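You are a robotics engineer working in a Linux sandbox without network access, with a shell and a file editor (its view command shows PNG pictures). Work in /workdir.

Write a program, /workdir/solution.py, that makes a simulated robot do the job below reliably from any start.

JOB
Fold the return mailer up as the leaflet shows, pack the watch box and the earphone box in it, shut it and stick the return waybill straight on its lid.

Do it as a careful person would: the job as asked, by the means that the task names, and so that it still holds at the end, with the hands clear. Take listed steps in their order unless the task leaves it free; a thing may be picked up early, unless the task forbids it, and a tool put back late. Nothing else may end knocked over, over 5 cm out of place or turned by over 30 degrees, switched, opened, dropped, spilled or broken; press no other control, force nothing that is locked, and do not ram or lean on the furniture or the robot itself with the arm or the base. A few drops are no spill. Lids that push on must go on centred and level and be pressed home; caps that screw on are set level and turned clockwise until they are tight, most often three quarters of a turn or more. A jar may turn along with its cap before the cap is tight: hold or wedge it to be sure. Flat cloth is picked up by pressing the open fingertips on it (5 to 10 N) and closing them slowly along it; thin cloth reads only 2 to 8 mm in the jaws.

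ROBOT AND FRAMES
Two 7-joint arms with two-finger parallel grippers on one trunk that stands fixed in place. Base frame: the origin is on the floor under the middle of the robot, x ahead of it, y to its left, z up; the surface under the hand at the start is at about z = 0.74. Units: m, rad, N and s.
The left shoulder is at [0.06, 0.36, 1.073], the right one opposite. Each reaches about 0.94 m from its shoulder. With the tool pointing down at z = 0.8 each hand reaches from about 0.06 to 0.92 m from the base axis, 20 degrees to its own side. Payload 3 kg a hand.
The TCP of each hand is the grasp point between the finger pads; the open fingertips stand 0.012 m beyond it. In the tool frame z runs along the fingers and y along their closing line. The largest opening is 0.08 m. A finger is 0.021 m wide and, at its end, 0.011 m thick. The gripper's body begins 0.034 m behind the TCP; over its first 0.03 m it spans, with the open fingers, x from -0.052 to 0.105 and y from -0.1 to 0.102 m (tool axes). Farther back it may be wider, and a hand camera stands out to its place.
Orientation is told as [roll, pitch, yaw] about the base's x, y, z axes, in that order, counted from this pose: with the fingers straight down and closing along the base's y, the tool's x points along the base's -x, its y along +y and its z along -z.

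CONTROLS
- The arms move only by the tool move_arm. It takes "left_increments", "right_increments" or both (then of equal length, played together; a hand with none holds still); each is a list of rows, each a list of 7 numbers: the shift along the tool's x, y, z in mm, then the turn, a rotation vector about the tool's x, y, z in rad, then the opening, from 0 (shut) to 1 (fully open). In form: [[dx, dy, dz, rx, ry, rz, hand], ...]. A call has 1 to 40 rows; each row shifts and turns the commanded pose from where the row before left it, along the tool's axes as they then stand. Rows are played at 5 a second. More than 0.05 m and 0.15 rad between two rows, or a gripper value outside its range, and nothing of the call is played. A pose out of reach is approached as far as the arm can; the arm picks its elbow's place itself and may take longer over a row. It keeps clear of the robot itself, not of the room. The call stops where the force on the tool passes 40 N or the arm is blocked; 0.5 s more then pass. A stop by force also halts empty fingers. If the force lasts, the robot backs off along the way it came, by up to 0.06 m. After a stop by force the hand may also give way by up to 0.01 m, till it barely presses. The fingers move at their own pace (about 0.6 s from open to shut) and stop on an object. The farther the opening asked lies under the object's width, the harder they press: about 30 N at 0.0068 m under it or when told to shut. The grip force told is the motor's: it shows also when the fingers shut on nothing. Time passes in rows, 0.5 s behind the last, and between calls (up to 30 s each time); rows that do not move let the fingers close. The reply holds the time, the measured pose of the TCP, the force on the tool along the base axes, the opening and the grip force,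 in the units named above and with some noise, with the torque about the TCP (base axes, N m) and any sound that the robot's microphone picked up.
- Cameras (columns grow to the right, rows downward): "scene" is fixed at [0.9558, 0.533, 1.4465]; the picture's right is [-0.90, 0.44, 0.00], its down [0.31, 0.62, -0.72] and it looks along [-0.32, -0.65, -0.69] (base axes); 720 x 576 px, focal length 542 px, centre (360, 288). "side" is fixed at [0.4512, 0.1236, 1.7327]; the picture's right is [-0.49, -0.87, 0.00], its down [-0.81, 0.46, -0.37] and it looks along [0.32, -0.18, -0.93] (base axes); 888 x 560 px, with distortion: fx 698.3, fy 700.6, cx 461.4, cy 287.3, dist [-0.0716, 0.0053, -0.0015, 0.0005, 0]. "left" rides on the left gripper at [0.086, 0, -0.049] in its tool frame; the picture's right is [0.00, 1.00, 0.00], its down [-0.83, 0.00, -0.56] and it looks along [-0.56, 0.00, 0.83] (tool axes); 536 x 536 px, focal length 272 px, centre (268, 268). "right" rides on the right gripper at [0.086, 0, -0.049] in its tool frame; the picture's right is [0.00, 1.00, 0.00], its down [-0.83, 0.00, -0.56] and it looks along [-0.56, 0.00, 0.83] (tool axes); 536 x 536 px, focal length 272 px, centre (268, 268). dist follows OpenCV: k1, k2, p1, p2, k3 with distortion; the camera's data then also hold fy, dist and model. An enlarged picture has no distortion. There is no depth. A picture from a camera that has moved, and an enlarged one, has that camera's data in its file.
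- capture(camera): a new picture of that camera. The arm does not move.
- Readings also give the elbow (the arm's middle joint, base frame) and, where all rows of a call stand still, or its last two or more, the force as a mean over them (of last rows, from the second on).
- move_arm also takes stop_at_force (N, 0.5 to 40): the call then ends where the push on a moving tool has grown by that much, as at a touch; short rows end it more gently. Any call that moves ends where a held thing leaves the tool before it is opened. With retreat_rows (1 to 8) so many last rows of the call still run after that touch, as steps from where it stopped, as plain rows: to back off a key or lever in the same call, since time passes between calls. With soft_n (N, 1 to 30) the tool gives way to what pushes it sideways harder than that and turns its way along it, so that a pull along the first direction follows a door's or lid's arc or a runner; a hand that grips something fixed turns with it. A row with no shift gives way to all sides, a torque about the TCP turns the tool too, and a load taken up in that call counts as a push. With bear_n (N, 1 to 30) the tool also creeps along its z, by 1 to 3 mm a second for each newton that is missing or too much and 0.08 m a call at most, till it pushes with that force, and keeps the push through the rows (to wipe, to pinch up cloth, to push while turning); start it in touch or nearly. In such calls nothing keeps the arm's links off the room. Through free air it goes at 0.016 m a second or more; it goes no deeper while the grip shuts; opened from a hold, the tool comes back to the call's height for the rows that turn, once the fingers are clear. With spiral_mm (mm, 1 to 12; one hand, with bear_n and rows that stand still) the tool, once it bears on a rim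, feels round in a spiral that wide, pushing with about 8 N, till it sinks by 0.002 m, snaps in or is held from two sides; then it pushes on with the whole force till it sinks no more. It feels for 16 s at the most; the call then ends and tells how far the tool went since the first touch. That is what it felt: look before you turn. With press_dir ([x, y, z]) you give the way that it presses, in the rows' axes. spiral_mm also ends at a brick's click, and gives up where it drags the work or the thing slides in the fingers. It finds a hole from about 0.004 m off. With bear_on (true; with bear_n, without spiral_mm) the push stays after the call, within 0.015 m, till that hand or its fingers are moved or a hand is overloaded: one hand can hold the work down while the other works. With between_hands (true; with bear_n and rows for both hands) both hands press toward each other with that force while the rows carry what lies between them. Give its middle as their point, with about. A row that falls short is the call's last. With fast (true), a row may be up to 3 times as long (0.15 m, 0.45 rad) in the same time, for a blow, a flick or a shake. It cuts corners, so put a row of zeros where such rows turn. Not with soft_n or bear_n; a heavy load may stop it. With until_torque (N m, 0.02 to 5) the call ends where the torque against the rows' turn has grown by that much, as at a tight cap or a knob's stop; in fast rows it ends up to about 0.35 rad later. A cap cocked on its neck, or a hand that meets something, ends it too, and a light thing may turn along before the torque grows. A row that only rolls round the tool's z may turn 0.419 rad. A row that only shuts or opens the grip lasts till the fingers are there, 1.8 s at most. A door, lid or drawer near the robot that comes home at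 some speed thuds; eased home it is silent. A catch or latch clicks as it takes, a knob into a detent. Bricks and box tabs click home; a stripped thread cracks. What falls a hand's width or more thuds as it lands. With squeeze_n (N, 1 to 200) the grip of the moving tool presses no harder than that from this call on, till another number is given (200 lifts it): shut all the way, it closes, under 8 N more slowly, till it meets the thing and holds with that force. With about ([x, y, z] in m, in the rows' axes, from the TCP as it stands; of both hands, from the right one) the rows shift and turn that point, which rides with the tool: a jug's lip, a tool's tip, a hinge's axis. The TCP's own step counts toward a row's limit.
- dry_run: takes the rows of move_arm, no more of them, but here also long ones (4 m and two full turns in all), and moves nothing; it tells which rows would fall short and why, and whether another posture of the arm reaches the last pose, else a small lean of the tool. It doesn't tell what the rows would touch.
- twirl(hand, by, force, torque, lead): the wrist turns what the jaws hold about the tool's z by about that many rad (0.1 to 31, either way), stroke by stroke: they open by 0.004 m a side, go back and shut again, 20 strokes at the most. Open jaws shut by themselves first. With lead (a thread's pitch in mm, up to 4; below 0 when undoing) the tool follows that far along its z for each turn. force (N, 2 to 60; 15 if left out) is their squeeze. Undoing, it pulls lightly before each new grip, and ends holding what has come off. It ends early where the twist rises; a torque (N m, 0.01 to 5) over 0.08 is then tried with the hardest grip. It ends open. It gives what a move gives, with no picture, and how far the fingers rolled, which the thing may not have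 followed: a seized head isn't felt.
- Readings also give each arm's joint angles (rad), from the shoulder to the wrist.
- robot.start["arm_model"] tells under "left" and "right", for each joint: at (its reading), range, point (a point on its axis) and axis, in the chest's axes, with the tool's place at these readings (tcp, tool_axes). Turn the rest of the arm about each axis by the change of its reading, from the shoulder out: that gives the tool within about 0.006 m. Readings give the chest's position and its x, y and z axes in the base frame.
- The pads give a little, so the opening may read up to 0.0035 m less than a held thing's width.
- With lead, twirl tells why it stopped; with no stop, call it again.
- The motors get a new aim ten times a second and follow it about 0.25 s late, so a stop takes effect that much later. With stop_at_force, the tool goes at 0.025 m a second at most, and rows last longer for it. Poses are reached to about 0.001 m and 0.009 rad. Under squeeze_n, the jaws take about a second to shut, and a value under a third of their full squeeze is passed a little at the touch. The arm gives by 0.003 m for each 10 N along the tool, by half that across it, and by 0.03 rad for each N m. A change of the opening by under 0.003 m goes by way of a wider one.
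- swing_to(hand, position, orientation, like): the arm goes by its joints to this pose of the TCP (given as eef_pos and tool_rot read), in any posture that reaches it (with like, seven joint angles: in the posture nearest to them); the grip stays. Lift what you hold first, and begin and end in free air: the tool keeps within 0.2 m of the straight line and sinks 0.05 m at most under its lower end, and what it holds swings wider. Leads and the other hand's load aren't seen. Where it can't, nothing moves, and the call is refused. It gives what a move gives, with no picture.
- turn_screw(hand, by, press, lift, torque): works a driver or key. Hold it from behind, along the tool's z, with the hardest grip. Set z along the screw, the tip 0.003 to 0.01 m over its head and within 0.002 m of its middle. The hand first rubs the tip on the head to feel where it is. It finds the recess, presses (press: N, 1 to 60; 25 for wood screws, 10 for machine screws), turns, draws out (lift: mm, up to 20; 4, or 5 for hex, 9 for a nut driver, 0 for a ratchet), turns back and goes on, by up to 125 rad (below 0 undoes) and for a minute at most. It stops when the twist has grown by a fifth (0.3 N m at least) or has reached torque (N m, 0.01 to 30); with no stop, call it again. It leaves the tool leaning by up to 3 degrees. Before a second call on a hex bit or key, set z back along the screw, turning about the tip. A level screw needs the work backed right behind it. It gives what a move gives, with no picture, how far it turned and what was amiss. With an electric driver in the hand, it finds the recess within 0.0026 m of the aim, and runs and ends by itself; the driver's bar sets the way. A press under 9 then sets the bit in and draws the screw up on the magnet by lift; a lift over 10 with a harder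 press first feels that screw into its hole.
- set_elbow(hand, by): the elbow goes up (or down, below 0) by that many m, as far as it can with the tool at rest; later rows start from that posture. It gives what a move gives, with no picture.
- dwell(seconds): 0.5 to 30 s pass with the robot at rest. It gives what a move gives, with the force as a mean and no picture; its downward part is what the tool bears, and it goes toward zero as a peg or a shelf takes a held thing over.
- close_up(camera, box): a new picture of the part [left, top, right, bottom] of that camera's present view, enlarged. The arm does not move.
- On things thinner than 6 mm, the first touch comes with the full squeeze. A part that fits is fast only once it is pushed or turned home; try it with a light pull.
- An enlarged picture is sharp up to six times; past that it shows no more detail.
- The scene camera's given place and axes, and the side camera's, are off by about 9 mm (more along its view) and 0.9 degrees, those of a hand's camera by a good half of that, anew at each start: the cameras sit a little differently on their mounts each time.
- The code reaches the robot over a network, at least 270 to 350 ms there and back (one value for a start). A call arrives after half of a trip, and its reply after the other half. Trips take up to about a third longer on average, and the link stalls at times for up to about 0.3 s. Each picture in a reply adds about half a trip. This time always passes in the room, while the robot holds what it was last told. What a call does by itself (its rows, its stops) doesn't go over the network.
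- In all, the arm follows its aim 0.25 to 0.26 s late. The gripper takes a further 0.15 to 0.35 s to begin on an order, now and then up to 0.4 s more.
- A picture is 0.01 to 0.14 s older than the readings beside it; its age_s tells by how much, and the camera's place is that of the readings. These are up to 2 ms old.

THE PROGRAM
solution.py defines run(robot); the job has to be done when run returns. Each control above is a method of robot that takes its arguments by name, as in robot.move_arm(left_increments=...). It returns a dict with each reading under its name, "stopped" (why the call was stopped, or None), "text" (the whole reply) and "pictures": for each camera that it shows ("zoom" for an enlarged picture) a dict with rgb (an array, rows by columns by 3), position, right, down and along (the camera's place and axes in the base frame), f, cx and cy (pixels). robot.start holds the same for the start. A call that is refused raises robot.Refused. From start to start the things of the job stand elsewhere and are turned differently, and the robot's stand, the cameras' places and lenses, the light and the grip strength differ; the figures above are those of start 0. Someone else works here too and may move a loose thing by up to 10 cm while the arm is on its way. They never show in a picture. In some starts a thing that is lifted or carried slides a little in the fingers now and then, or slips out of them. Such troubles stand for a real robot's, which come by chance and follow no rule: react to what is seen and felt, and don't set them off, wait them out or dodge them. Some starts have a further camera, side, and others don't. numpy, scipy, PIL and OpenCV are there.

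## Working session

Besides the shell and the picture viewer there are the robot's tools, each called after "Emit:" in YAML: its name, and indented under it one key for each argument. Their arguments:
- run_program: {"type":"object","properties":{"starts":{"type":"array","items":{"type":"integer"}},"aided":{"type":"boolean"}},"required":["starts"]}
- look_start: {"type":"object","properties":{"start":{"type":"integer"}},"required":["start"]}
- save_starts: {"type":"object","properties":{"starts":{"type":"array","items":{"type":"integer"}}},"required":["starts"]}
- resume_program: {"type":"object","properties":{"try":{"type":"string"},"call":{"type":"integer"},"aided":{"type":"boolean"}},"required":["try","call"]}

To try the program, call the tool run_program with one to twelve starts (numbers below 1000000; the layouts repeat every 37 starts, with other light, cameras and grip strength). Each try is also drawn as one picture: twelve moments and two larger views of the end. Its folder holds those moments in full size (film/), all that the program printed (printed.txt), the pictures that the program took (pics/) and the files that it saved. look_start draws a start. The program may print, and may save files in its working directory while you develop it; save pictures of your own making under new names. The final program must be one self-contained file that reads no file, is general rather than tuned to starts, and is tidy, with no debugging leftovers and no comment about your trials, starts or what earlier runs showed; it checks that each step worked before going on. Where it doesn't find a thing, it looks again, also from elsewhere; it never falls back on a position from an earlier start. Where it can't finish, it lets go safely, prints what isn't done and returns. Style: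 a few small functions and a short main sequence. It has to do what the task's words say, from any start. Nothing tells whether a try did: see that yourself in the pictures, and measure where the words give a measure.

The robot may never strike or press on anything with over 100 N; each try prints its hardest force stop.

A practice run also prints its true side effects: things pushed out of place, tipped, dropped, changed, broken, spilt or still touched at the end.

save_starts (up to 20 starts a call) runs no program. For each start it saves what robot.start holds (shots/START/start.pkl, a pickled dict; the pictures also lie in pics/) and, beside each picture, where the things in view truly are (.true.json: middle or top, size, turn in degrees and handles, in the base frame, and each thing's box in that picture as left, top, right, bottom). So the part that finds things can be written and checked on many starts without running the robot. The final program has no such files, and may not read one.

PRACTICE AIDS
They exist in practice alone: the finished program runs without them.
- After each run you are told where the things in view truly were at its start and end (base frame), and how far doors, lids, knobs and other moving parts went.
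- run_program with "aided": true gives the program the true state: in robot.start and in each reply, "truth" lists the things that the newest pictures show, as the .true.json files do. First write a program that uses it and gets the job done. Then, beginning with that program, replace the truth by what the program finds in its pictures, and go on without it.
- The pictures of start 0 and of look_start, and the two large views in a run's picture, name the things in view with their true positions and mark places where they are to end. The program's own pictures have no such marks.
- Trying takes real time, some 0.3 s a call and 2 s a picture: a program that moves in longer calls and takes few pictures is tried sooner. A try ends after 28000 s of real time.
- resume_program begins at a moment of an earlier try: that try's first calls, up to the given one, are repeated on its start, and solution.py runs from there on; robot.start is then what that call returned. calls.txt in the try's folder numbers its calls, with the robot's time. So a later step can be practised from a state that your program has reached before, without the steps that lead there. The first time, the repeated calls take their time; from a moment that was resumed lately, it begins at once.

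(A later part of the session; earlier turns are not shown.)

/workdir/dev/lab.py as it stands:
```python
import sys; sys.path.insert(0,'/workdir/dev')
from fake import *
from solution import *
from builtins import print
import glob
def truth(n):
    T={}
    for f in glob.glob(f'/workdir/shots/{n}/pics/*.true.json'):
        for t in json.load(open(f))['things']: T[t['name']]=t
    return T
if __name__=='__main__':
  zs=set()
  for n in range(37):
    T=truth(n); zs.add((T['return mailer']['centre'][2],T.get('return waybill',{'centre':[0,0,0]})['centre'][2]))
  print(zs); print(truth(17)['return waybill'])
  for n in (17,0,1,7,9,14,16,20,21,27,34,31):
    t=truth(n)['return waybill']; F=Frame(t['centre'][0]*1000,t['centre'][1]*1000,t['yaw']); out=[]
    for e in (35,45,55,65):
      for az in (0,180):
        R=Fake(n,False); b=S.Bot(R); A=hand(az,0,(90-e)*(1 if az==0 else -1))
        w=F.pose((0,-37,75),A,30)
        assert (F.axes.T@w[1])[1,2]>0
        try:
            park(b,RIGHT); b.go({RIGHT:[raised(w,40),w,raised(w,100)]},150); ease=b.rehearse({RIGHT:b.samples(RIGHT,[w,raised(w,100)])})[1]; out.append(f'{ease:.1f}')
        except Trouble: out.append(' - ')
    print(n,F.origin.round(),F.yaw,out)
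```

```bash
cd /workdir; cat src/c_see.py
```

```text
def slab(outline, low, high):
    return np.array([(x, y, z) for z in (low, high) for x, y in outline], float)


def oblong(length, width):
    return [(length / 2 * a, width / 2 * b) for a, b in ((-1, -1), (1, -1), (1, 1), (-1, 1))]


def rim(corners):
    """Points along a polygon's sides."""
    corners = np.asarray(corners, float)
    return np.vstack([corners + (np.roll(corners, 1, axis=0) - corners) * part for part in (0, 0.25, 0.5, 0.75)])


def blank():
    """The mailer's panels as name: (parent, a point on the crease, its axis, slab). A side's names carry the side."""
    def whole(half):
        return slab(half + [(-x, y) for x, y in half[::-1]], -1.5, 1.5)
    panels = {'base': (None, 0 * X, X, whole([(103.3, -61.5), (103.3, 61.5)])),
              'front': ('base', -61.5 * Y, -X, whole([(100, -124.4), (100, -61.5)])),
              'back': ('base', 61.5 * Y, X, whole([(100, 61.5), (100, 124.4)])),
              'lid': ('back', 124.4 * Y, X, whole([(92, 124.4), (92, 244.5)])),
              'tuck': ('lid', 244.5 * Y, X, whole([(87.5, 244.5), (87.5, 280), (81, 295), (66, 302)]))}
    ear = [(100, 64.5), (153, 64.5), (157, 68.5), (157, 106.5), (132, 120), (100, 122.5)]
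    for side, (name, parent, outline) in product(NAME, (
            ('back ear', 'back', ear), ('front ear', 'front', [(x, -y) for x, y in ear]),
            ('wing', 'lid', [(92, 127), (110, 133), (128, 151), (146, 177.5), (146, 218.5), (92, 238)]),
            ('outer', 'base', [(103.3, -63.5), (166.3, -63.5), (166.3, 63.5), (103.3, 63.5)]),
            ('top', 'outer', [(166.3, -59.3), (173.1, -59.3), (173.1, 59.3), (166.3, 59.3)]),
            ('inner', 'top', [(173.1, -59.3), (234, -56.3), (234, 56.3), (173.1, 59.3)]))):
        solid = slab([(side * x, y) for x, y in outline], -1.5, 1.5)
        panels[name, side] = (parent if parent in panels else (parent, side), side * outline[0][0] * X, -side * Y, solid)
    return panels


class Thing:
    """Something to be found in pictures: its colour, its shape and its state (x, y, yaw and more)."""

    def __init__(self, name, colour, size=(0, 0, 0), **state):
        self.name, self.colour, self.size, self.state = name, colour, size, state

    @property
    def frame(self):
        return Frame(self.state['x'], self.state['y'], self.state['yaw'])

    def parts(self, state):
        return [slab(oblong(*self.size[:2]), 0, self.size[2]) + state.get('z', 0) * Z]

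    def solids(self, state=None):
        state = state or self.state
        frame = Frame(state['x'], state['y'], state['yaw'])
        return [frame.point(part) for part in self.parts(state)]

    def probes(self):
        """Points that should show the thing's colour (weight over 0) and points that should not."""
        top = self.parts(self.state)[0][4:]
        edge = np.vstack([top, (top + np.roll(top, 1, axis=0)) / 2]) - top.mean(0)
        points = np.vstack([edge * 0.4, edge * 0.8, edge + 14 * np.sign(edge.round())]) + top.mean(0)
        return points, np.repeat([0.5, 0.5, -1], 8) / 16

    def distance(self, points):
        """How far the nearest of some points lies outside the thing, as it stands on the table."""
        beyond = abs(self.frame.local(points)) - np.multiply(self.size, (0.5, 0.5, 1))
        return (np.linalg.norm(beyond.clip(0), axis=-1) + beyond.max(-1).clip(None, 0)).min(-1)

    def put(self, frame):
        self.state.update(x=frame.x, y=frame.y, yaw=frame.yaw)


class Pinched(Thing):
    """A sheet in the jaws. Its state is its place in a frame that lies between the fingers."""

    def __init__(self, sheet, jaws, **state):
        super().__init__(sheet.name, (sheet.colour[0], 'card', 'table'), sheet.size, **state)
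        self.jaws = jaws

    def solids(self, state=None):
        return [self.jaws.point(solid - TABLE * Z) for solid in super().solids(state)]


class Mailer(Thing):
    PANELS = blank()

    def parts(self, state):
        placed = {None: (np.eye(3), 1.5 * Z)}
        for name, (parent, crease, axis, _) in self.PANELS.items():
            (axes, origin), fold = placed[parent], turn(axis, state.get(name, 0))
            placed[name] = axes @ fold, origin + axes @ (crease - fold @ crease)
        return [placed[name][1] + panel[3] @ placed[name][0].T for name, panel in self.PANELS.items()]

    def probes(self):
        parts = self.parts(self.state)
        inside = np.vstack([(part.mean(0) + part[:len(part) // 2]) / 2 for part in parts])
        grid = np.array(list(product(range(-270, 271, 30), range(-160, 341, 30), [0])), float)
        hulls = [cv2.convexHull(part[:, :2].astype(np.float32)) for part in parts]
        ring = np.array([point for point in grid if -40 < max(cv2.pointPolygonTest(hull, point[:2], True) for hull in hulls) < -10])
        return np.vstack([inside, ring]), np.r_[np.full(len(inside), 0.5 / len(inside)), np.full(len(ring), -0.5 / len(ring))]

    def outline(self):
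        """Points along the edges that are low enough to touch things on the table."""
        points = np.vstack([rim(part[:len(part) // 2]) for part in self.parts(self.state)])
        return np.unique(points[points[:, 2] < 80].round(), axis=0)


def table_colour(rgb):
    """The green of the table as a camera renders it, as logarithms."""
    light = np.log(cv2.GaussianBlur(rgb, (0, 0), 2) + 3.0).reshape(-1, 3)
    green = (light[:, 1] - light[:, 0] > 0.07) & (light[:, 1] - light[:, 2] > -0.02) & (light[:, 1] > 3.8)
    return np.median(light[green], axis=0)


class View:
    """A picture with its camera's place. The mount holds the camera's errors: a shift in mm, a turn in degrees."""

    def __init__(self, camera, picture, table, mount, balls):
        rgb = picture['rgb']
        if 'dist' in picture:
            lens, plain = (np.array([[picture['f'], 0, picture['cx']], [0, picture[fy], picture['cy']], [0, 0, 1]]) for fy in ('fy', 'f'))
            rgb = cv2.undistort(rgb, lens, np.array(picture['dist']), None, plain)
        self.camera, self.mount, self.shape = camera, mount, rgb.shape[:2]
        self.position = np.array(picture['position']) * 1000
        self.axes = np.array([picture[key] for key in ('right', 'down', 'along')]).T
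        self.focal, self.centre = picture['f'], np.array([picture['cx'], picture['cy']]) - 0.5
        light = np.log(cv2.GaussianBlur(rgb.astype(np.float32), (0, 0), 1) + 3) - table
        red, blue, bright = light[..., 0] - light[..., 1], light[..., 2] - light[..., 1], light[..., 1]
        clear = ~self.hidden(balls)
        grey = (np.hypot(red - 0.16, blue - 0.12) < 0.08) & clear
        self.masks = {'table': (np.hypot(red, blue) < 0.09) & (bright > -0.9),
                      'card': (red - blue > 0.35) & (red < 0.7) & (blue < -0.05) & (bright > -0.8),
                      'blue': (blue - red > 0.25) & (blue > 0.25) & (bright > -1.3),
                      'white': grey & (bright > -0.1), 'dark': clear & (bright < -0.3)}

    def hidden(self, balls):
        """Where the arms are in the picture."""
        canvas = np.zeros(self.shape, np.uint8)
        for (*_, radius), local, pixel in zip(balls, self.local(balls[:, :3]), self.project(balls[:, :3])):
            if local[2] > radius + 15:
                cv2.circle(canvas, pixel.astype(int), int(self.focal * (radius + 6) / local[2]), 1, -1)
        return canvas > 0

    def local(self, points, mount=None):
        mount = self.mount if mount is None else mount
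        return ((points - self.position) @ self.axes - mount[:3]) @ turn(mount[3:], 1)

    def project(self, points, mount=None):
        local = self.local(points, mount)
        return self.focal * local[..., :2] / np.maximum(local[..., 2:], 10) + self.centre

    def evidence(self, colour):
        """1 where a colour shows, -1 where what should lie around it shows, 0 where something else does."""
        own, *others = (self.masks[name].astype(np.uint8) for name in colour)
        own = cv2.morphologyEx(own, cv2.MORPH_CLOSE, np.ones((5, 5)))
        return np.where(own, 1, -np.max(others, axis=0).astype(np.float32)).astype(np.float32)

    def sample(self, image, points):
        return cv2.remap(image, self.project(points).astype(np.float32), None, cv2.INTER_LINEAR)

    def cover(self, solids, mount=None):
        """How much of each cell of 4 x 4 pixels the solids fill."""
        canvas = np.zeros((self.shape[0] // 4 * 8, self.shape[1] // 4 * 8), np.uint8)
        pixels = ((self.project(np.vstack(solids), mount) * 2 + 0.5) * 16).round().astype(np.int32)
        for corners in np.split(pixels, np.cumsum([len(solid) for solid in solids[:-1]], dtype=int)):
            cv2.fillConvexPoly(canvas, cv2.convexHull(corners), 255, shift=4)
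        return cv2.resize(canvas, None, fx=1 / 8, fy=1 / 8, interpolation=cv2.INTER_AREA).astype(np.float32) / 255

    def cells(self, colour):
        """For each cell, how much of it tells anything and how much of it shows the colour."""
        evidence = self.evidence(colour)[:self.shape[0] // 4 * 4, :self.shape[1] // 4 * 4]
        known = cv2.morphologyEx(abs(evidence), cv2.MORPH_CLOSE, np.ones((5, 5)))
        return [cv2.resize(image, None, fx=1 / 4, fy=1 / 4, interpolation=cv2.INTER_AREA) for image in (known, (known + evidence) / 2)]


class Match:
    """Compares a thing's outline with some pictures, and changes its state to suit them."""

    def __init__(self, views, thing):
        self.thing, points = thing, np.vstack(thing.solids()) if 'x' in thing.state else None
        self.views = [view for view in views if points is None or view.local(points)[:, 2].min() > 20]
        self.cells = [view.cells(thing.colour) for view in self.views]

    def misfit(self, changes, blur=1):
        state, rows = {**self.thing.state, **changes}, []
        solids = self.thing.solids(state)
        for view, (known, shown) in zip(self.views, self.cells):
            mount = np.array([state.get((view.camera, index), view.mount[index]) for index in range(6)])
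            rows.append(cv2.GaussianBlur(known * view.cover(solids, mount) - shown, (0, 0), blur).ravel())
        return np.concatenate(rows)

    def cost(self, changes):
        return (self.misfit(changes) ** 2).sum()

    def agreement(self):
        """The share of the outline's inside that shows the thing's colour."""
        covers = [view.cover(self.thing.solids()) for view in self.views]
        known, shown = np.sum([[(cover * image).sum() for image in cells] for cover, cells in zip(covers, self.cells)], axis=0)
        return shown / (known + 3)

    def search(self, centre, reach, yaws, step=12):
        """The best place for the thing on a grid."""
        points, weights = self.thing.probes()
        grid = np.array([(x, y, TABLE) for x, y in product(*(c + np.arange(-r, r + 1, step) for c, r in zip(centre, reach)))])
        images = [cv2.GaussianBlur(view.evidence(self.thing.colour), (0, 0), 3) for view in self.views]
        scores = np.array([np.sum([view.sample(image, grid[:, None] + points @ turn(Z, yaw).T) @ weights
                                   for view, image in zip(self.views, images)], axis=0) for yaw in yaws])
        row, column = np.unravel_index(scores.argmax(), scores.shape)
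        return {'x': grid[column, 0], 'y': grid[column, 1], 'yaw': float(yaws[row])}

    def settle(self, reach, turns, step=12):
        """Move the thing to the best place around its last one."""
        place = self.thing.frame
        found = self.search((place.x, place.y), reach, place.yaw + np.array(turns), step)
        if self.cost(found) < self.cost({}):
            self.thing.state.update(found)
        self.fit(POSE, (4, 2.5, 1.5))

    def scan(self, fold):
        """Try a fold at all angles; it stays at the expected one unless the pictures speak against that."""
        expected = self.thing.state[fold]
        self.thing.state[fold] = min(np.arange(expected % 10, 130, 10), key=lambda angle: self.cost({fold: angle}) + ((angle - expected) / 25) ** 2)

    def refine(self, folds):
        """Fit the place and all known folds; the given folds are new, and may be far from what is expected."""
        spreads = {**POSE, **{key: 10 for key in self.thing.state if key in Mailer.PANELS}}
        self.fit({key: spread for key, spread in spreads.items() if key not in folds}, (2.5, 1.5) if folds else (3,))
        for fold in folds:
            self.scan(fold)
        self.fit(spreads)
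        return dict(self.thing.state)

    def fit(self, spreads, blurs=(2.5, 1.5, 1)):
        """Gauss-Newton steps on the entries of the state that have a spread."""
        def residual(values):
            return np.r_[self.misfit(dict(zip(spreads, values)), blur), 0.7 * (values - first) / spread]
        spread = np.array(list(spreads.values()), float)
        values = first = np.array([self.thing.state.get(key, 0) for key in spreads], float)
        for blur in np.repeat(blurs, 2):
            steps = np.diag(spread / 10 * blur)
            jacobian = np.array([residual(values + step) - residual(values - step) for step in steps]) / 2
            values = values - np.clip(np.linalg.solve(jacobian @ jacobian.T, jacobian @ residual(values)), -8, 8) @ steps
        self.thing.state.update(zip(spreads, values))


def table_edge(views, y):
    """The x of the table's near edge, from cameras that are over the table."""
    xs = np.arange(230.0, 640)
    grid = np.stack(np.broadcast_arrays(xs[:, None], y + np.arange(-600.0, 400, 15), TABLE), axis=-1)
    steps = 0
    for view in views:
        table, off = (view.sample(mask.astype(np.float32), grid) for mask in (view.masks['table'], ~view.masks['table'] & ~view.masks['card']))
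        steps = steps + (np.roll(off, 3, axis=0) * np.roll(table, -3, axis=0)).sum(1)
    return xs[cv2.GaussianBlur(steps[5:-5], (0, 0), 2).argmax() + 5]


class Eyes:
    """All the cameras that this start has."""

    def __init__(self, bot):
        self.bot, pictures = bot, bot.robot.start['pictures']
        self.tables = {camera: table_colour(picture['rgb']) for camera, picture in pictures.items()}
        self.mounts = {camera: np.zeros(6) for camera in pictures}
        self.views, self.moment = [self.view(camera, picture) for camera, picture in pictures.items()], bot.last

    def view(self, camera, picture):
        balls = np.vstack([self.bot.follow(side, None)[2][0] for side in NAME])
        return View(camera, picture, self.tables[camera], self.mounts[camera], balls)

    def look(self):
        """New pictures, unless the robot has done nothing since the last ones."""
        if self.moment is not self.bot.last:
            self.views = [self.view(camera, self.bot.call('capture', camera=camera)['pictures'][camera]) for camera in self.mounts]
            self.moment = self.bot.last
        return self.views

    def near(self):
        """New pictures of the hands' cameras alone."""
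        return [view for view in self.look() if view.camera in NAME.values()]

    def calibrate(self, looks, mailer):
        """The flat blank serves as a target for finding how each camera sits on its mount; tells whether the looks agree."""
        spreads = {(camera, index): (4 if index < 3 else 0.6) * (1 if camera in NAME.values() else 2)
                   for camera in self.mounts for index in range(6)}
        Match(sum(looks, []), mailer).fit({**POSE, **spreads}, (4, 2.5, 1.5, 1))
        for camera, index in spreads:
            self.mounts[camera][index] = mailer.state.pop((camera, index))
        place = mailer.frame
        Match(looks[-1], mailer).fit(POSE)
        return shift(place, mailer.frame) < 3

    def track(self, thing, folds=()):
        """Find a thing in the newest pictures, with the angles of its folds; tells whether it is there."""
        before, place, match = dict(thing.state), thing.frame, Match(self.views, thing)
        thing.state.update(folds)
        expected, best = dict(thing.state), match.refine(folds)
        for search in (((132, 132), range(-40, 41, 10), 12), ((330, 600), range(-90, 90, 15), 15)):
            thing.state.update(expected)
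            match.settle(*search)
            if shift(place, thing.frame) > 6:
                best = min(best, match.refine(folds), key=match.cost)
            thing.state.update(best)
            if match.agreement() > 0.6:
                return True
        thing.state = before
        return False

    def moved(self, thing):
        """Whether new pictures show a thing away from where it was."""
        before, place = dict(thing.state), thing.frame
        Match(self.look(), thing).settle((132, 132), range(-40, 41, 10))
        distance = shift(place, thing.frame)
        thing.state.update(before)
        return distance > 12
```

```bash
cd /workdir; grep -B1 -h "CHEAT" runs/067_start{17,9,14,5,26,7,23}/dev.txt | cut -c1-200 | grep -v '^--' | head -120
```

```text
  13s see mailer  err [-1.2  5.1 -1.1]  cpu 1.8
   CHEAT pose
  800s see mailer  err [-0.3  5.3 -0.3]  cpu 2.8
   CHEAT pose
  800s see mailer  err [-0.4  5.4 -0.3]  cpu 2.2
   CHEAT pose
  800s see mailer  err [-0.5  5.5 -0.3]  cpu 2.1
   CHEAT pose
  1344s see mailer  err [-11.9   2.9   1.3]  cpu 5.7
   CHEAT pose
  1356s moved? mailer True true [0. 0. 0.]
   CHEAT moved
  1377s see mailer  err [-11.3   2.3   1.3]  cpu 4.8
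   CHEAT pose
  118s see earphone box  err [ 0.7 -5.2  2.7]  cpu 0.8
   CHEAT pose
  869s see mailer  err [-3.1 -0.3  0.4] Rtop=0/28 Router=40/26 Rfear=80/90 cpu 2.0
   CHEAT Rtop 0 28.5
  923s see earphone box  err [ -2.1 -10.2  -0.4]  cpu 0.7
   CHEAT pose
  839s pressed 9 19.3 grip 5.5 | Lbear=90 Rtop=69 Rinner=107 Router=90 Rfear=90 Linner=102 Ltop=78 Louter=90 back=85 Rbear=90 front=88 | M [524.  42.   0.] -90.0 0 | F 1.0 21.0 w 2.8 12.0
   CHEAT Rtop 48 73.6
   CHEAT Rinner 61 105.5
  13s see mailer  err [ 1.4 -5.2 -0.4]  cpu 1.9
   CHEAT pose
  231s see earphone box NOT FOUND err [-0.1 -1.7  0.2]  cpu 1.1
   CHEAT pose
  743s pressed 9 19.2 grip 7.2 | Linner=101 Rtop=71 Router=90 Rinner=104 Ltop=78 Lbear=90 Rfear=90 Louter=90 Rbear=90 front=88 back=85 | M [544.   2.   1.] -90.0 0 | F 2.0 20.0 w 2.6 13.5
   CHEAT Rtop 46 76.0
   CHEAT Rinner 60 103.2
  12s see mailer  err [-6.1 -2.  -0.2]  cpu 1.8
   CHEAT pose
  612s pressed 9 19.0 grip 9.8 | Lfear=90 Linner=105 Ltop=76 Louter=90 back=84 front=88 Lbear=90 | M [530. -60.   1.] -89.0 0 | F 21.0 3.0 w 9.3 2.6
   CHEAT Linner 60 107.6
  929s pressed 9 19.3 grip 7.2 | Rbear=90 Linner=101 Ltop=78 Louter=90 back=85 Router=90 Rtop=69 Rinner=110 front=88 Lbear=90 Rfear=90 | M [544.   3.   0.] -90.0 0 | F 3.0 23.0 w 2.8 10.0
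   CHEAT Rtop 46 76.7
   CHEAT Rinner 60 102.5
  1472s see mailer  err [ 6.2 -0.1 -1.9]  cpu 3.5
   CHEAT pose
  12s see mailer  err [ 7.8 -2.6  0.4]  cpu 1.4
   CHEAT pose
  12s see earphone box NOT FOUND err [-2. -1. -4.]  cpu 2.5
   CHEAT pose
  12s see earphone box NOT FOUND err [0. 0. 0.]  cpu 1.7
   CHEAT pose
  91s see earphone box NOT FOUND err [0. 0. 0.]  cpu 2.2
   CHEAT pose
  146s see earphone box NOT FOUND err [0. 0. 0.]  cpu 1.4
   CHEAT pose
  184s see earphone box NOT FOUND err [0. 0. 0.]  cpu 1.7
   CHEAT pose
  344s see earphone box  err [ 275.9 -436.8   88.1]  cpu 1.9
   CHEAT pose
  658s see earphone box  err [ 266.7 -441.1   77.1]  cpu 2.0
   CHEAT pose
  879s see mailer  err [1.1 2.6 0. ] Rinner=60/109 Rtop=46/70 Router=80/90 cpu 2.9
   CHEAT Rinner 60 108.7
   CHEAT Rtop 46 69.5
  925s see earphone box  err [ 264.  -441.9   78.3]  cpu 1.1
   CHEAT pose
  948s see earphone box  err [ 268.7 -439.8   81.1]  cpu 1.2
   CHEAT pose
  961s moved? earphone box True true [0. 0. 0.]
   CHEAT moved
```

```bash
cd /workdir; for s in 2 11; do echo "=== $s"; cut -c1-220 runs/067_start$s/dev.txt; done
```

```text
=== 2
== 0s #0 finding the things
  12s see mailer  err [-7.1  3.9 -0.4]  cpu 1.4
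   CHEAT pose
== 12s #10 raising the front wall [472.7  22.8 -96.8] 285.0
   ! 70s #25 stopped in row 29 (right hand): the arm was blocked (arm near the robot's body); the commanded pose is now the measured one
TROUBLE 70s #25 stopped in row 29 (right hand): the arm was blocked (arm near the robot's body); the commanded pose is now the measured one ['raise_front_wall:898', 'bring_to_edge:892', 'slide_blank:881', 'move:266']
  70s at trouble |  | M [387.  -1.   1.] -87.0 0 | F 0.0 1.0 w 79.8 79.9
TROUBLE 81s #30 the arms cannot make this move ['raise_front_wall:898', 'bring_to_edge:888', 'find_way:773', 'find:712', 'park:702', 'go:357', 'leap:337', 'move:250']
  81s at trouble |  | M [387.  -1.   1.] -87.0 0 | F 0.0 0.0 w 79.8 79.9
TROUBLE 81s #31 the arms cannot make this move ['raise_front_wall:898', 'bring_to_edge:888', 'find_way:773', 'find:712', 'park:702', 'go:357', 'leap:337', 'move:250']
  81s at trouble |  | M [387.  -1.   1.] -87.0 0 | F 0.0 0.0 w 79.8 79.9
TROUBLE 81s #32 the arms cannot make this move ['raise_front_wall:898', 'bring_to_edge:888', 'find_way:773', 'find:712', 'park:702', 'go:357', 'leap:337', 'move:250']
  81s at trouble |  | M [387.  -1.   1.] -87.0 0 | F 0.0 0.0 w 79.8 79.9
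Not done: raising the front wall, creasing the back wall, raising the back wall, folding the left ears, raising the left wall, locking the left wall, folding the right ears, raising the right wall, locking the right wall
  81s end |  | M [387.  -1.   1.] -87.0 0 | F 0.0 0.0 w 79.8 79.9
=== 11
== 0s #0 finding the things
== 12s #10 raising the front wall [448.8 -95.9 -87.1] 285.0
   ! 61s #24 stopped in row 3 (right hand): the force on the tool passed its limit at 40 N (the readings are from after the stop); the commanded pose is now the measured one
TROUBLE 61s #24 stopped in row 3 (right hand): the force on the tool passed its limit at 40 N (the readings are from after the stop); the commanded pose is now the measured one ['raise_front_wall:898', 'bring_to_edge:892
  61s at trouble |  | M [449. -95.   0.] -87.0 0 | F 2.0 1.0 w 79.9 80.3
  86s see earphone box  err [-0.4 -0.6 -2.9]  cpu 0.7
  86s see waybill  err [ 2.6 -0.4  0.7]  cpu 0.7
   ! 117s #51 stopped in row 3 (right hand): the force on the tool passed its limit at 40 N (the readings are from after the stop); the commanded pose is now the measured one
TROUBLE 117s #51 stopped in row 3 (right hand): the force on the tool passed its limit at 40 N (the readings are from after the stop); the commanded pose is now the measured one ['raise_front_wall:898', 'bring_to_edge:89
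  117s at trouble |  | M [449. -95.   0.] -87.0 0 | F 1.0 1.0 w 79.9 80.3
   ! 172s #78 stopped in row 3 (right hand): the force on the tool passed its limit at 40 N (the readings are from after the stop); the commanded pose is now the measured one
TROUBLE 172s #78 stopped in row 3 (right hand): the force on the tool passed its limit at 40 N (the readings are from after the stop); the commanded pose is now the measured one ['raise_front_wall:898', 'bring_to_edge:89
  172s at trouble |  | M [449. -95.   0.] -87.0 0 | F 1.0 1.0 w 79.9 80.3
   ! 225s #105 stopped in row 3 (right hand): the force on the tool passed its limit at 40 N (the readings are from after the stop); the commanded pose is now the measured one
TROUBLE 225s #105 stopped in row 3 (right hand): the force on the tool passed its limit at 40 N (the readings are from after the stop); the commanded pose is now the measured one ['raise_front_wall:898', 'bring_to_edge:8
  225s at trouble |  | M [449. -95.   0.] -87.0 0 | F 1.0 1.0 w 79.9 80.3
Not done: raising the front wall, creasing the back wall, raising the back wall, folding the left ears, raising the left wall, locking the left wall, folding the right ears, raising the right wall, locking the right wall
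  255s end |  | M [449. -95.   0.] -87.0 0 | F 1.0 1.0 w 79.9 80.3
```

```bash
cd /workdir; for s in 0 35; do echo "=== $s"; cut -c1-200 runs/067_start$s/dev.txt | grep -v "see mailer  err \[ *-\?[0-4]\.[0-9] *-\?[0-4]\.[0-9] *-\?[0-4]\.[0-9]\]  cpu"; done
```

```text
=== 0
== 0s #0 finding the things
== 12s #10 raising the front wall [679.  -89.1 126.5] 484.0
   ~ 101s watch box moved [600. 166. 749. 156.] -> [597. 181. 749. 166.]
  191s see mailer  err [-0.7  0.9 -0.4] front=37/37 cpu 2.1
== 191s #71 creasing the back wall [577.3 -96.1 259.6] 484.0
  239s pinned | front=78 | M [ 560. -101.    1.] -90.0 1 | F 1.0 18.0 w 2.8 0.0
  268s see mailer  err [-0.7  0.4 -0.1] back=29/30 cpu 1.2
== 268s #100 raising the back wall [ 559.3 -100.6  269.9] 484.0
  288s see mailer  err [-0.   0.4 -0.2] front=67/68 cpu 1.5
  318s flat | Lbear=-11 back=142 Rbear=-11 front=68 | M [549. -79.   0.] -93.0 0 | F 16.0 19.0 w 79.7 0.2
  332s see mailer  err [-0.6  0.5  0.3] lid=4/1 back=82/83 cpu 2.8
== 332s #125 folding the left ears [546.4 -78.5 266.3] 484.0
  382s hooked | back=81 Rbear=-6 front=88 | M [560. -79.   2.] -90.0 1 | F 0.0 1.0 w 71.8 3.0
  423s see mailer  err [-0.   0.6 -0.1] Lbear=80/75 Lfear=80/88 cpu 2.7
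== 423s #157 raising the left wall [560.  -79.4 269.9] 484.0
  448s on finger | Lbear=75 Rbear=-6 Louter=23 Ltop=9 Linner=8 front=88 Lfear=88 | M [560. -80.   2.] -90.0 1 | F 1.0 1.0 w 0.0 3.0
  461s see mailer  err [-0.3 -0.7 -0. ] Louter=42/41 cpu 1.7
== 461s #167 locking the left wall [559.7 -79.7 270. ] 484.0
  479s nudged | back=82 Rbear=-6 front=88 | M [559. -80.   1.] -90.0 0 | F 1.0 1.0 w 0.0 3.0
   ! 500s #177 stopped in row 38 (left hand): the held thing left the tool; the commanded pose is now the measured one
  503s down | Lbear=89 back=81 Louter=89 Ltop=53 Linner=110 front=88 Lfear=90 | M [560. -78.   1.] -90.0 0 | F 3.0 2.0 w 19.1 3.0
  507s pressed 30 31.4 grip 20.0 | Lbear=90 back=82 Louter=90 Ltop=58 Linner=121 front=88 Lfear=90 | M [560. -80.   1.] -90.0 0 | F 1.0 1.0 w 8.6 3.0
  511s pressed 6 21.1 grip 6.1 | Lbear=90 back=82 Louter=90 Ltop=61 Linner=118 front=88 Lfear=90 | M [560. -80.   1.] -90.0 0 | F 18.0 2.0 w 8.8 3.0
  516s pressed 6 18.9 grip 7.0 | Lbear=90 back=83 Louter=90 Ltop=74 Linner=106 front=88 Lfear=90 | M [561. -81.   1.] -91.0 0 | F 19.0 3.0 w 9.6 3.0
  523s pressed 6 20.4 grip 5.8 | Lbear=90 back=83 Louter=90 Ltop=72 Linner=108 front=89 Lfear=90 | M [560. -80.   1.] -90.0 0 | F 17.0 2.0 w 9.5 3.0
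   > 528s #183 heard: click, click
  528s pressed 6 18.8 grip 5.8 | Lbear=90 back=84 Louter=90 Ltop=80 Linner=100 front=89 Lfear=90 | M [560. -81.   1.] -90.0 0 | F 21.0 3.0 w 9.4 3.0
== 533s #184 folding the right ears [559.7 -79.7 270. ] 484.0
  606s hooked | Lbear=90 back=84 Louter=90 Ltop=78 Linner=101 front=88 Lfear=90 | M [560. -19.   1.] -90.0 0 | F 2.0 0.0 w 2.6 77.5
  652s see mailer  err [-0.4  0.1  0.1] Rfear=80/88 Rbear=80/69 cpu 2.3
== 652s #234 raising the right wall [559.6 -18.9 270.1] 484.0
  677s on finger | Rinner=13 Rtop=34 Lbear=90 Router=26 Rfear=88 Rbear=70 Louter=90 Ltop=78 Linner=101 front=88 Lfear=90 | M [560. -19.   2.] -90.0 1 | F 2.0 2.0 w 2.6 0.0
  690s see mailer  err [-0.4  3.7  0.1] Rtop=0/32 Router=26/7 Rbear=81/72 cpu 3.9
   CHEAT Rtop 0 31.5
   CHEAT Router 26 6.9
  690s see mailer  err [-0.2  3.5  0.1] Rtop=19/32 Router=16/7 Rbear=81/72 cpu 2.1
  690s see mailer  err [-0.5  3.7  0.2] Rtop=10/32 Router=21/7 Rbear=81/72 cpu 2.2
   CHEAT Rtop 10 31.5
  717s on finger | Rtop=55 Lbear=90 Router=18 Rfear=88 Rbear=72 Louter=90 Ltop=78 Linner=101 front=88 | M [558. -20.   5.] -90.0 2 | F 2.0 0.0 w 2.6 0.0
  730s see mailer  err [-0.4  3.9 -0. ] Rtop=4/32 Router=25/7 Rbear=83/72 cpu 5.3
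   CHEAT Rtop 4 32.2
  730s see mailer  err [-0.6  4.   0. ] Rtop=14/32 Router=19/7 Rbear=83/72 cpu 4.0
  730s see mailer  err [-0.5  3.7  0. ] Rtop=11/32 Router=21/7 Rbear=83/72 cpu 2.3
   CHEAT Rtop 11 32.2
  760s on finger | Rtop=56 Lbear=90 Router=18 Rfear=88 Rbear=72 Louter=90 Ltop=78 Linner=101 front=88 Lfear=90 | M [558. -21.   4.] -90.0 2 | F 4.0 1.0 w 2.6 0.2
  773s see mailer  err [ 0.2  3.4 -0.1] Rtop=32/45 Router=14/7 cpu 4.3
  773s see mailer  err [ 0.1  2.9 -0. ]  cpu 2.2
  801s on finger | Rtop=56 Lbear=90 Router=19 Rfear=88 Rbear=78 Louter=90 Ltop=78 Linner=101 front=88 | M [557. -20.   2.] -90.0 1 | F 1.0 1.0 w 2.6 0.2
  816s see mailer  err [-0.8  1.6  0. ] Router=19/12 Rbear=89/79 cpu 3.2
Not done: raising the right wall, locking the right wall, packing the earphone box, packing the watch box, folding the tuck flap, folding the right wing, folding the left wing, shutting the lid, layin
  837s end | Rtop=34 Lbear=90 Router=12 Rbear=79 Louter=90 Ltop=78 | M [552. -19.   0.] -91.0 0 | F 1.0 0.0 w 79.9 80.3
=== 35
== 0s #0 finding the things
== 11s #10 raising the front wall [ 608.2  -70.9 -122.7] 434.0
   ~ 65s watch box moved [520. 157. 749.  90.] -> [511. 168. 749.  73.]
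  164s see mailer  err [ 0.6 -0.4  0.2] front=43/45 cpu 1.5
== 164s #64 creasing the back wall [ 530.6 -136.4  -91.8] 434.0
  211s pinned | front=79 | M [ 526. -130.    1.] -90.0 0 | F 1.0 18.0 w 2.6 0.2
  239s see mailer  err [ 0.9  0.1 -0. ] back=30/31 cpu 1.2
== 239s #93 raising the back wall [ 526.9 -128.9  -90. ] 434.0
  239s see earphone box  err [ 2.9  1.5 -0.9]  cpu 0.5
   > 253s #95 heard: thud
  260s see mailer  err [ 0.1 -0.  -0.4] front=65/66 cpu 1.5
  292s flat | Rbear=-13 front=66 back=143 Lbear=-13 | M [517. -59.   0.] -93.0 0 | F 19.0 21.0 w 79.7 0.0
  310s see mailer  err [ 0.5  0.2 -0.1] back=81/83 lid=5/1 cpu 2.5
== 310s #122 folding the left ears [516.5 -58.8 -93.1] 434.0
  310s see watch box NOT FOUND err [  5.1 -82.8  54.7]  cpu 2.1
   CHEAT pose
  398s hooked | Rbear=-6 front=88 back=81 | M [528. -32.   1.] -90.0 0 | F 1.0 1.0 w 72.1 2.9
  441s see mailer  err [0.8 0.2 0.2] Lfear=80/88 Lbear=79/72 cpu 2.8
== 441s #177 raising the left wall [528.8 -31.8 -89.8] 434.0
  464s on finger | Linner=8 Lfear=88 Ltop=8 Rbear=-6 Louter=23 front=88 Lbear=72 | M [528. -32.   2.] -90.0 1 | F 1.0 2.0 w 0.1 2.9
  478s see mailer  err [ 1.  -0.7  0. ] Louter=43/41 cpu 1.7
== 478s #187 locking the left wall [529.  -32.7 -90. ] 434.0
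  495s nudged | Lfear=88 Rbear=-6 front=88 back=82 | M [528. -32.   2.] -90.0 1 | F 1.0 1.0 w 0.0 2.9
   ! 520s #199 stopped in row 6 (left hand): the held thing left the tool; the commanded pose is now the measured one
  521s down | Linner=109 Lfear=90 Ltop=58 Louter=89 front=88 back=82 Lbear=89 | M [528. -31.   1.] -90.0 0 | F 3.0 1.0 w 17.9 2.9
  525s pressed 30 30.0 grip 40.0 | Linner=120 Lfear=90 Ltop=60 Louter=90 front=88 back=82 Lbear=90 | M [528. -32.   1.] -90.0 0 | F 1.0 1.0 w 8.3 2.9
  530s pressed 6 20.9 grip 7.8 | Linner=116 Lfear=90 Ltop=63 Louter=90 front=88 back=83 Lbear=90 | M [528. -33.   1.] -90.0 0 | F 24.0 3.0 w 9.2 2.9
  534s pressed 6 19.2 grip 9.4 | Linner=106 Lfear=90 Ltop=74 Louter=90 front=88 back=83 Lbear=90 | M [528. -33.   1.] -90.0 0 | F 22.0 3.0 w 9.5 2.9
  542s pressed 6 24.4 grip 18.9 | Linner=106 Lfear=90 Ltop=74 Louter=90 front=88 back=84 Lbear=90 | M [528. -33.   1.] -90.0 0 | F 29.0 3.0 w 8.8 2.9
  547s pressed 6 21.7 grip 18.5 | Linner=105 Lfear=90 Ltop=75 Louter=90 front=88 back=84 Lbear=90 | M [528. -33.   1.] -90.0 0 | F 25.0 3.0 w 8.7 2.9
  550s pressed 30 28.2 grip 27.4 | Linner=106 Lfear=90 Ltop=75 Louter=90 front=89 back=84 Lbear=90 | M [527. -30.   5.] -89.0 1 | F 4.0 6.0 w 8.7 2.9
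  557s pressed 9 20.6 grip 8.3 | Linner=108 Lfear=90 Ltop=72 Louter=90 front=88 back=83 Lbear=90 | M [528. -32.   1.] -90.0 0 | F 18.0 2.0 w 8.9 2.9
   > 562s #208 heard: click, click
  562s pressed 9 19.1 grip 8.7 | Linner=101 Lfear=90 Ltop=80 Louter=90 front=88 back=84 Lbear=90 | M [528. -33.   1.] -90.0 0 | F 18.0 3.0 w 9.4 2.9
== 567s #209 folding the right ears [529.  -32.7 -90. ] 434.0
  577s see watch box  err [ 8.3 29.3 -8.8]  cpu 1.0
   CHEAT pose
  636s hooked | Linner=101 Lfear=90 Ltop=78 Louter=90 front=88 back=84 Lbear=90 | M [545.   1.   1.] -90.0 1 | F 1.0 1.0 w 2.3 71.8
  684s see mailer  err [ 1.3  0.2 -0.2] Rfear=80/87 Rbear=80/83 cpu 1.9
== 684s #261 raising the right wall [546.3   1.2 -90.2] 434.0
  706s on finger | Linner=101 Rinner=7 Rtop=8 Router=42 Ltop=78 Rfear=87 Rbear=83 Louter=90 front=88 Lbear=90 | M [545.   1.   1.] -90.0 0 | F 1.0 2.0 w 2.3 0.1
  719s see mailer  err [ 1.8  0.4 -0.1] Router=42/41 cpu 2.3
== 719s #271 locking the right wall [545.8   2.4 -90.1] 434.0
  753s down | Linner=101 Rinner=72 Rtop=91 Router=89 Ltop=78 Rfear=90 Rbear=89 Louter=90 front=89 Lbear=90 | M [544.   0.   1.] -90.0 0 | F 5.0 7.0 w 2.3 19.7
  757s pressed 30 31.0 grip 25.0 | Linner=101 Rinner=86 Rtop=81 Router=90 Ltop=78 Rfear=90 Rbear=90 Louter=90 front=88 Lbear=90 | M [544.   1.   0.] -90.0 0 | F 3.0 5.0 w 2.3 16.5
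  762s pressed 6 19.5 grip 5.3 | Linner=101 Rinner=96 Rtop=75 Router=89 Ltop=78 Rfear=90 Rbear=90 Louter=90 front=88 back=85 Lbear=90 | M [544.   1.   0.] -90.0 0 | F 3.0 20.0 w 2.4 16.6
  766s pressed 6 18.5 grip 7.1 | Linner=101 Rinner=96 Rtop=75 Router=89 Ltop=78 Rfear=90 Rbear=89 Louter=90 front=89 back=85 Lbear=90 | M [544.   1.   1.] -90.0 0 | F 3.0 23.0 w 2.4 16.9
  772s pressed 6 19.4 grip 5.5 | Linner=101 Rinner=97 Rtop=75 Router=89 Ltop=78 Rfear=90 Rbear=90 Louter=90 front=88 back=85 Lbear=90 | M [544.   1.   0.] -90.0 0 | F 2.0 18.0 w 2.4 16.1
  777s pressed 6 18.6 grip 7.1 | Linner=101 Rinner=96 Rtop=75 Router=89 Ltop=78 Rfear=90 Rbear=89 Louter=90 front=89 back=85 Lbear=90 | M [544.   1.   0.] -90.0 0 | F 2.0 22.0 w 2.4 16.9
  780s pressed 30 27.4 grip 27.2 | Linner=101 Rinner=104 Rtop=76 Router=90 Ltop=78 Rfear=90 Rbear=90 Louter=90 front=88 back=85 Lbear=90 | M [544.   0.   5.] -90.0 2 | F 7.0 4.0 w 2.4 8.9
   > 787s #288 heard: click, click
  787s pressed 9 19.5 grip 9.7 | Linner=101 Rinner=98 Rtop=82 Router=90 Ltop=78 Rfear=90 Rbear=90 Louter=90 front=89 back=85 Lbear=90 | M [544.   2.   0.] -90.0 0 | F 4.0 19.0 w 2.7 9.4
== 792s #289 packing the earphone box [545.8   2.4 -90.1] 434.0
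   packed? earphone box [-38.3  -3.1   0. ] 4 0.0 err [-207.6 -138.9   79.7]
  804s see earphone box  err [3.4 2.8 0.3]  cpu 0.7
  804s see watch box NOT FOUND err [0. 0. 0.]  cpu 1.1
   CHEAT pose
   ~ 879s earphone box moved [750. 181. 749.  14.] -> [509. -87. 770.   1.]
  879s lowered | Linner=101 Rinner=97 Rtop=82 Lfear=90 Router=90 Ltop=78 Rbear=90 Louter=90 front=89 back=84 Lbear=90 | M [503. -89.   0.] -90.0 0 | F 0.0 0.0 w 51.0 80.0
   ~ 883s earphone box moved [509. -87. 770.   1.] -> [509. -87. 752.   1.]
   packed? earphone box [-1.   7.7  0. ] -91 0.65 err [ 1.6 -0.  -2.3]
== 887s #330 packing the watch box [502.9 -88.1 -90. ] 434.0
   packed? watch box [-0.3  2.8  0. ] -2 0.0 err [  -0.3 -346.8   71.4]
  887s see watch box  err [ 8.2 31.9  2.3]  cpu 0.7
   CHEAT pose
  887s see watch box  err [ 8.2 31.9  2.3]  cpu 0.7
   CHEAT pose
  906s moved? watch box True true [0. 0. 0.]
   CHEAT moved
TROUBLE 913s #337 the watch box is not in the jaws ['pack:1140']
  913s at trouble | Linner=101 Rtop=82 Lfear=90 Router=90 Ltop=78 Rbear=90 Louter=90 Lbear=90 | M [503. -89.   0.] -90.0 0 | F 0.0 0.0 w 0.0 80.0
   packed? watch box [6.5 2.1 0. ] 5 0.03 err [  -0.6 -353.3   77.9]
  924s see watch box  err [ 8.6 30.3  0.8]  cpu 0.7
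   CHEAT pose
  924s see watch box  err [ 8.6 30.3  0.8]  cpu 0.8
   CHEAT pose
  942s moved? watch box True true [0. 0. 0.]
   CHEAT moved
TROUBLE 948s #352 the watch box is not in the jaws ['pack:1140']
  948s at trouble | Linner=101 Rtop=82 Lfear=90 Router=90 Ltop=78 Rbear=90 Louter=90 Lbear=90 | M [503. -89.   0.] -90.0 0 | F 0.0 0.0 w 0.1 80.0
   packed? watch box [2.6 1.8 0. ] 0 0.0 err [  -1.4 -349.5   73.2]
  957s see watch box  err [ 7.5 30.8  1.7]  cpu 0.7
   CHEAT pose
  957s see watch box  err [ 7.5 30.8  1.7]  cpu 0.6
   CHEAT pose
  973s moved? watch box True true [0. 0. 0.]
   CHEAT moved
TROUBLE 980s #364 the watch box is not in the jaws ['pack:1140']
  980s at trouble | Linner=101 Rtop=82 Lfear=90 Router=90 Ltop=78 Rbear=90 Louter=90 Lbear=90 | M [503. -89.   0.] -90.0 0 | F 0.0 0.0 w 0.3 80.0
   packed? watch box [3.2 1.6 0. ] 2 0.01 err [  -1.1 -350.1   75.3]
  991s see watch box  err [ 8.  31.   1.7]  cpu 0.8
   CHEAT pose
  991s see watch box  err [ 8.  31.   1.7]  cpu 0.8
   CHEAT pose
  1010s moved? watch box True true [0. 0. 0.]
   CHEAT moved
TROUBLE 1016s #379 the watch box is not in the jaws ['pack:1140']
  1016s at trouble | Linner=101 Rtop=82 Lfear=90 Router=90 Ltop=78 Rbear=90 Louter=90 Lbear=90 | M [503. -89.   0.] -90.0 0 | F 0.0 0.0 w 0.0 80.0
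Not done: packing the watch box, folding the tuck flap, folding the right wing, folding the left wing, shutting the lid, laying the waybill on the lid, pressing the waybill on
  1030s end | Linner=101 Rinner=97 Rtop=82 Router=90 Ltop=78 Rbear=90 Louter=90 Lbear=90 | M [503. -89.   0.] -90.0 0 | F 1.0 1.0 w 80.1 80.0
```

```bash
cd /workdir; cat dev/sh.py dev/rep.py dev/mv.py dev/log.py dev/ev.py; ls runs/067_start2 runs/067_start2/film
```

```text
import sys; sys.path.insert(0,'/workdir/dev')
from rep import *
r,n=sys.argv[1],int(sys.argv[2]); name=sys.argv[3] if len(sys.argv)>3 else 'mailer'
t=[t for t in tracks(r,name) if t['n']==n][0]; V=views(r,t); m=mk(t,t['after'])
show(V,[m]+([true_mailer(t)] if name=='mailer' else []),m.colour,cols=2,w=520,crop=(260,0))
# replay of recorded looks
import sys,os; sys.path.insert(0,'/workdir/dev'); os.chdir('/workdir')
from lab import *
import log as LG, time
from functools import lru_cache
def loadpic(f):
    p=json.load(open(f[:-4]+'.json')); p['rgb']=cv2.imread(f)[...,::-1].copy(); return p
def und(p):
    if 'dist' in p:
        K=lambda fy:np.array([[p['f'],0,p['cx']],[0,fy,p['cy']],[0,0,1]]); return cv2.undistort(p['rgb'],K(p['fy']),np.array(p['dist']),None,K(p['f']))
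    return p['rgb']
@lru_cache(None)
def run(r): return LG.load(r)
def tracks(r,name=None,kind=None):
    out,last=[],None
    for t in run(r)['tracks']:
        key=(t['n'],t['name'],t['kind'])
        if (name is None or t['name']==name) and (kind is None or t['kind']==kind) and key!=last: out.append(t); last=key
    return out
def views(r,t):
    V=[]
    for cam,k,balls in t['views']:
        fs=sorted(glob.glob(f'runs/{r}/pics/*_{cam}.png'))
        if 'resumed' in t: fs=[f for f in fs if '/000_' not in f]
        p=loadpic(fs[k]); v=S.View(cam,p,t['tables'][cam],t['mounts'][cam],balls); v.rgb=und(p); v.pic=p; V.append(v)
    return V
def thing(t,which='after'):
    return (S.Mailer if t['name']=='mailer' else S.Thing)(t['name'],t['colour'],t['size'],**{k:v for k,v in t[which].items() if isinstance(k,str)}).__class__ and mk(t,t[which])
def mk(t,state):
    o=(S.Mailer if t['name']=='mailer' else S.Thing)(t['name'],t['colour'],t['size']); o.state=dict(state); return o
def true_mailer(t):
    T=t['truth']; m=T['return mailer']; o=S.Mailer('mailer',('card','table')); o.state=dict(x=m['centre'][0]*1000,y=m['centre'][1]*1000,yaw=m['yaw'])
    o.state.update({S.KEY[n]:u['now'] for n,u in T.items() if n in S.KEY}); return o
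def show(V,things,colour=None,cols=4,w=480,out='/tmp/m.png',crop=None):
    ims=[]
    for v,th in zip(V,things if isinstance(things[0],list) else [things]*len(V)):
        im=v.rgb[...,::-1].copy()
        if colour: e=v.evidence(colour); im=(im*.7+np.where(e[...,None]>0,(0,40,76),np.where(e[...,None]<0,(76,0,0),0))).astype('u1')
        x0=y0=0; k=w/im.shape[1]
        if crop:
            c=v.project(th[0].frame.point((0,crop[1],50))[None])[0]; z=v.local(th[0].frame.point((0,crop[1],50))[None])[0,2]; r=v.focal*crop[0]/z; x0,y0=c-r; k=w/2/r
        im=cv2.warpAffine(im,np.array([[k,0,-x0*k],[0,k,-y0*k]]),(w,w),flags=cv2.INTER_CUBIC if k>1 else cv2.INTER_AREA)
        for t,col in zip(th,((0,255,255),(255,0,255),(255,255,0))):
            for s in (t.solids() if not getattr(t,'hide',0) else []):
                cv2.polylines(im,[cv2.convexHull(((v.project(s)-(x0,y0))*k*16).round().astype('i4'))],True,col,1,cv2.LINE_AA,4)
        ims.append(im)
    ims+=[0*ims[0]]*(-len(ims)%cols); cv2.imwrite(out,np.vstack([np.hstack(ims[i:i+cols]) for i in range(0,len(ims),cols)]))
import sys,numpy as np
from log import load
np.set_printoptions(precision=0,suppress=True,linewidth=220)
d=load(sys.argv[1]); a,b=int(sys.argv[2]),int(sys.argv[3]); name=sys.argv[4] if len(sys.argv)>4 else 'return mailer'
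for n,t,r in d['log']:
    if a<=n<=b:
        T=[u for u in r.get('truth') or [] if u['name']==name]
        print(n,f'{t:.0f}s',r['call'],*[(np.array(r[s+'_eef_pos'])*1000-[0,0,740],np.degrees(r[s+'_tool_rot']),round(np.linalg.norm(r[s+'_contact_force']))) for s in('left','right')],*[(np.array(u['centre'])*1000,u['yaw']) for u in T])
import sys,pickle,glob,numpy as np
np.set_printoptions(precision=2,suppress=True,linewidth=220)
def load(run): return pickle.load(open(glob.glob(f'/workdir/runs/{run}/dev.pkl')[0],'rb'))
if __name__=='__main__':
    d=load(sys.argv[1]); a,b=int(sys.argv[2]),int(sys.argv[3])
    for n,t,r in d['log']:
        if a<=n<=b:
            print(n,f'{t:.0f}s',r['stopped'] or '',r.get('sound',''))
            for s in('left','right'): print('    ',s[0],np.round(np.array(r[s+'_eef_pos'])*1000-[0,0,740]),np.round(np.degrees(r[s+'_tool_rot'])),'q',np.array(r[s+'_joint angles']),'F',np.array(r[s+'_contact_force']),'elbow',np.array(r[s+'_elbow']))
# replay the mailer's tracks with the present vision code
import sys; sys.path.insert(0,'/workdir/dev')
from rep import *
def one(a):
    r,i=a; t=tracks(r,'mailer','track')[i]; E=S.Eyes.__new__(S.Eyes); E.views=views(r,t); m=mk(t,t['before']); T=true_mailer(t)
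    fresh={S.KEY[n] for n,u in t['truth'].items() if n in S.KEY and t['t']-u['t']<8}
    ok=S._track(E,m,t['folds']); e=[m.state[k]-T.state[k] for k in POSE]; e[2]=wrap(e[2])
    bad=' '.join(f'{S.short(k)}={m.state.get(k,0):.0f}/{T.state[k]:.0f}'+'*'*(k in t['folds']) for k in fresh if abs(m.state.get(k,0)-T.state[k])>12)
    return r,t['n'],ok,np.round(e,1),bad,S.Match(E.views,m).agreement()
if __name__=='__main__':
    from multiprocessing import Pool
    jobs=[(r,i) for r in sys.argv[1:] for i,t in enumerate(tracks(r,'mailer','track')) if t['before'].get('front') or t['folds']]
    out=Pool(2).map(one,jobs)
    for o in out:
        if o[4] or not o[2] or abs(o[3]).max()>2.5: print(*o[:5],round(o[5],2))
    print(len(out),'rms',np.sqrt((np.array([o[3] for o in out])**2).mean(0)),'min agreement',min(o[5] for o in out))
runs/067_start2:
calls.txt
dev.pkl
dev.txt
film
film.png
pics
printed.txt
solution.py

runs/067_start2/film:
00_0s.png
01_6s.png
02_6s.png
03_12s.png
04_42s.png
05_47s.png
06_53s.png
07_55s.png
08_61s.png
09_76s.png
10_81s.png
11_83s.png
```

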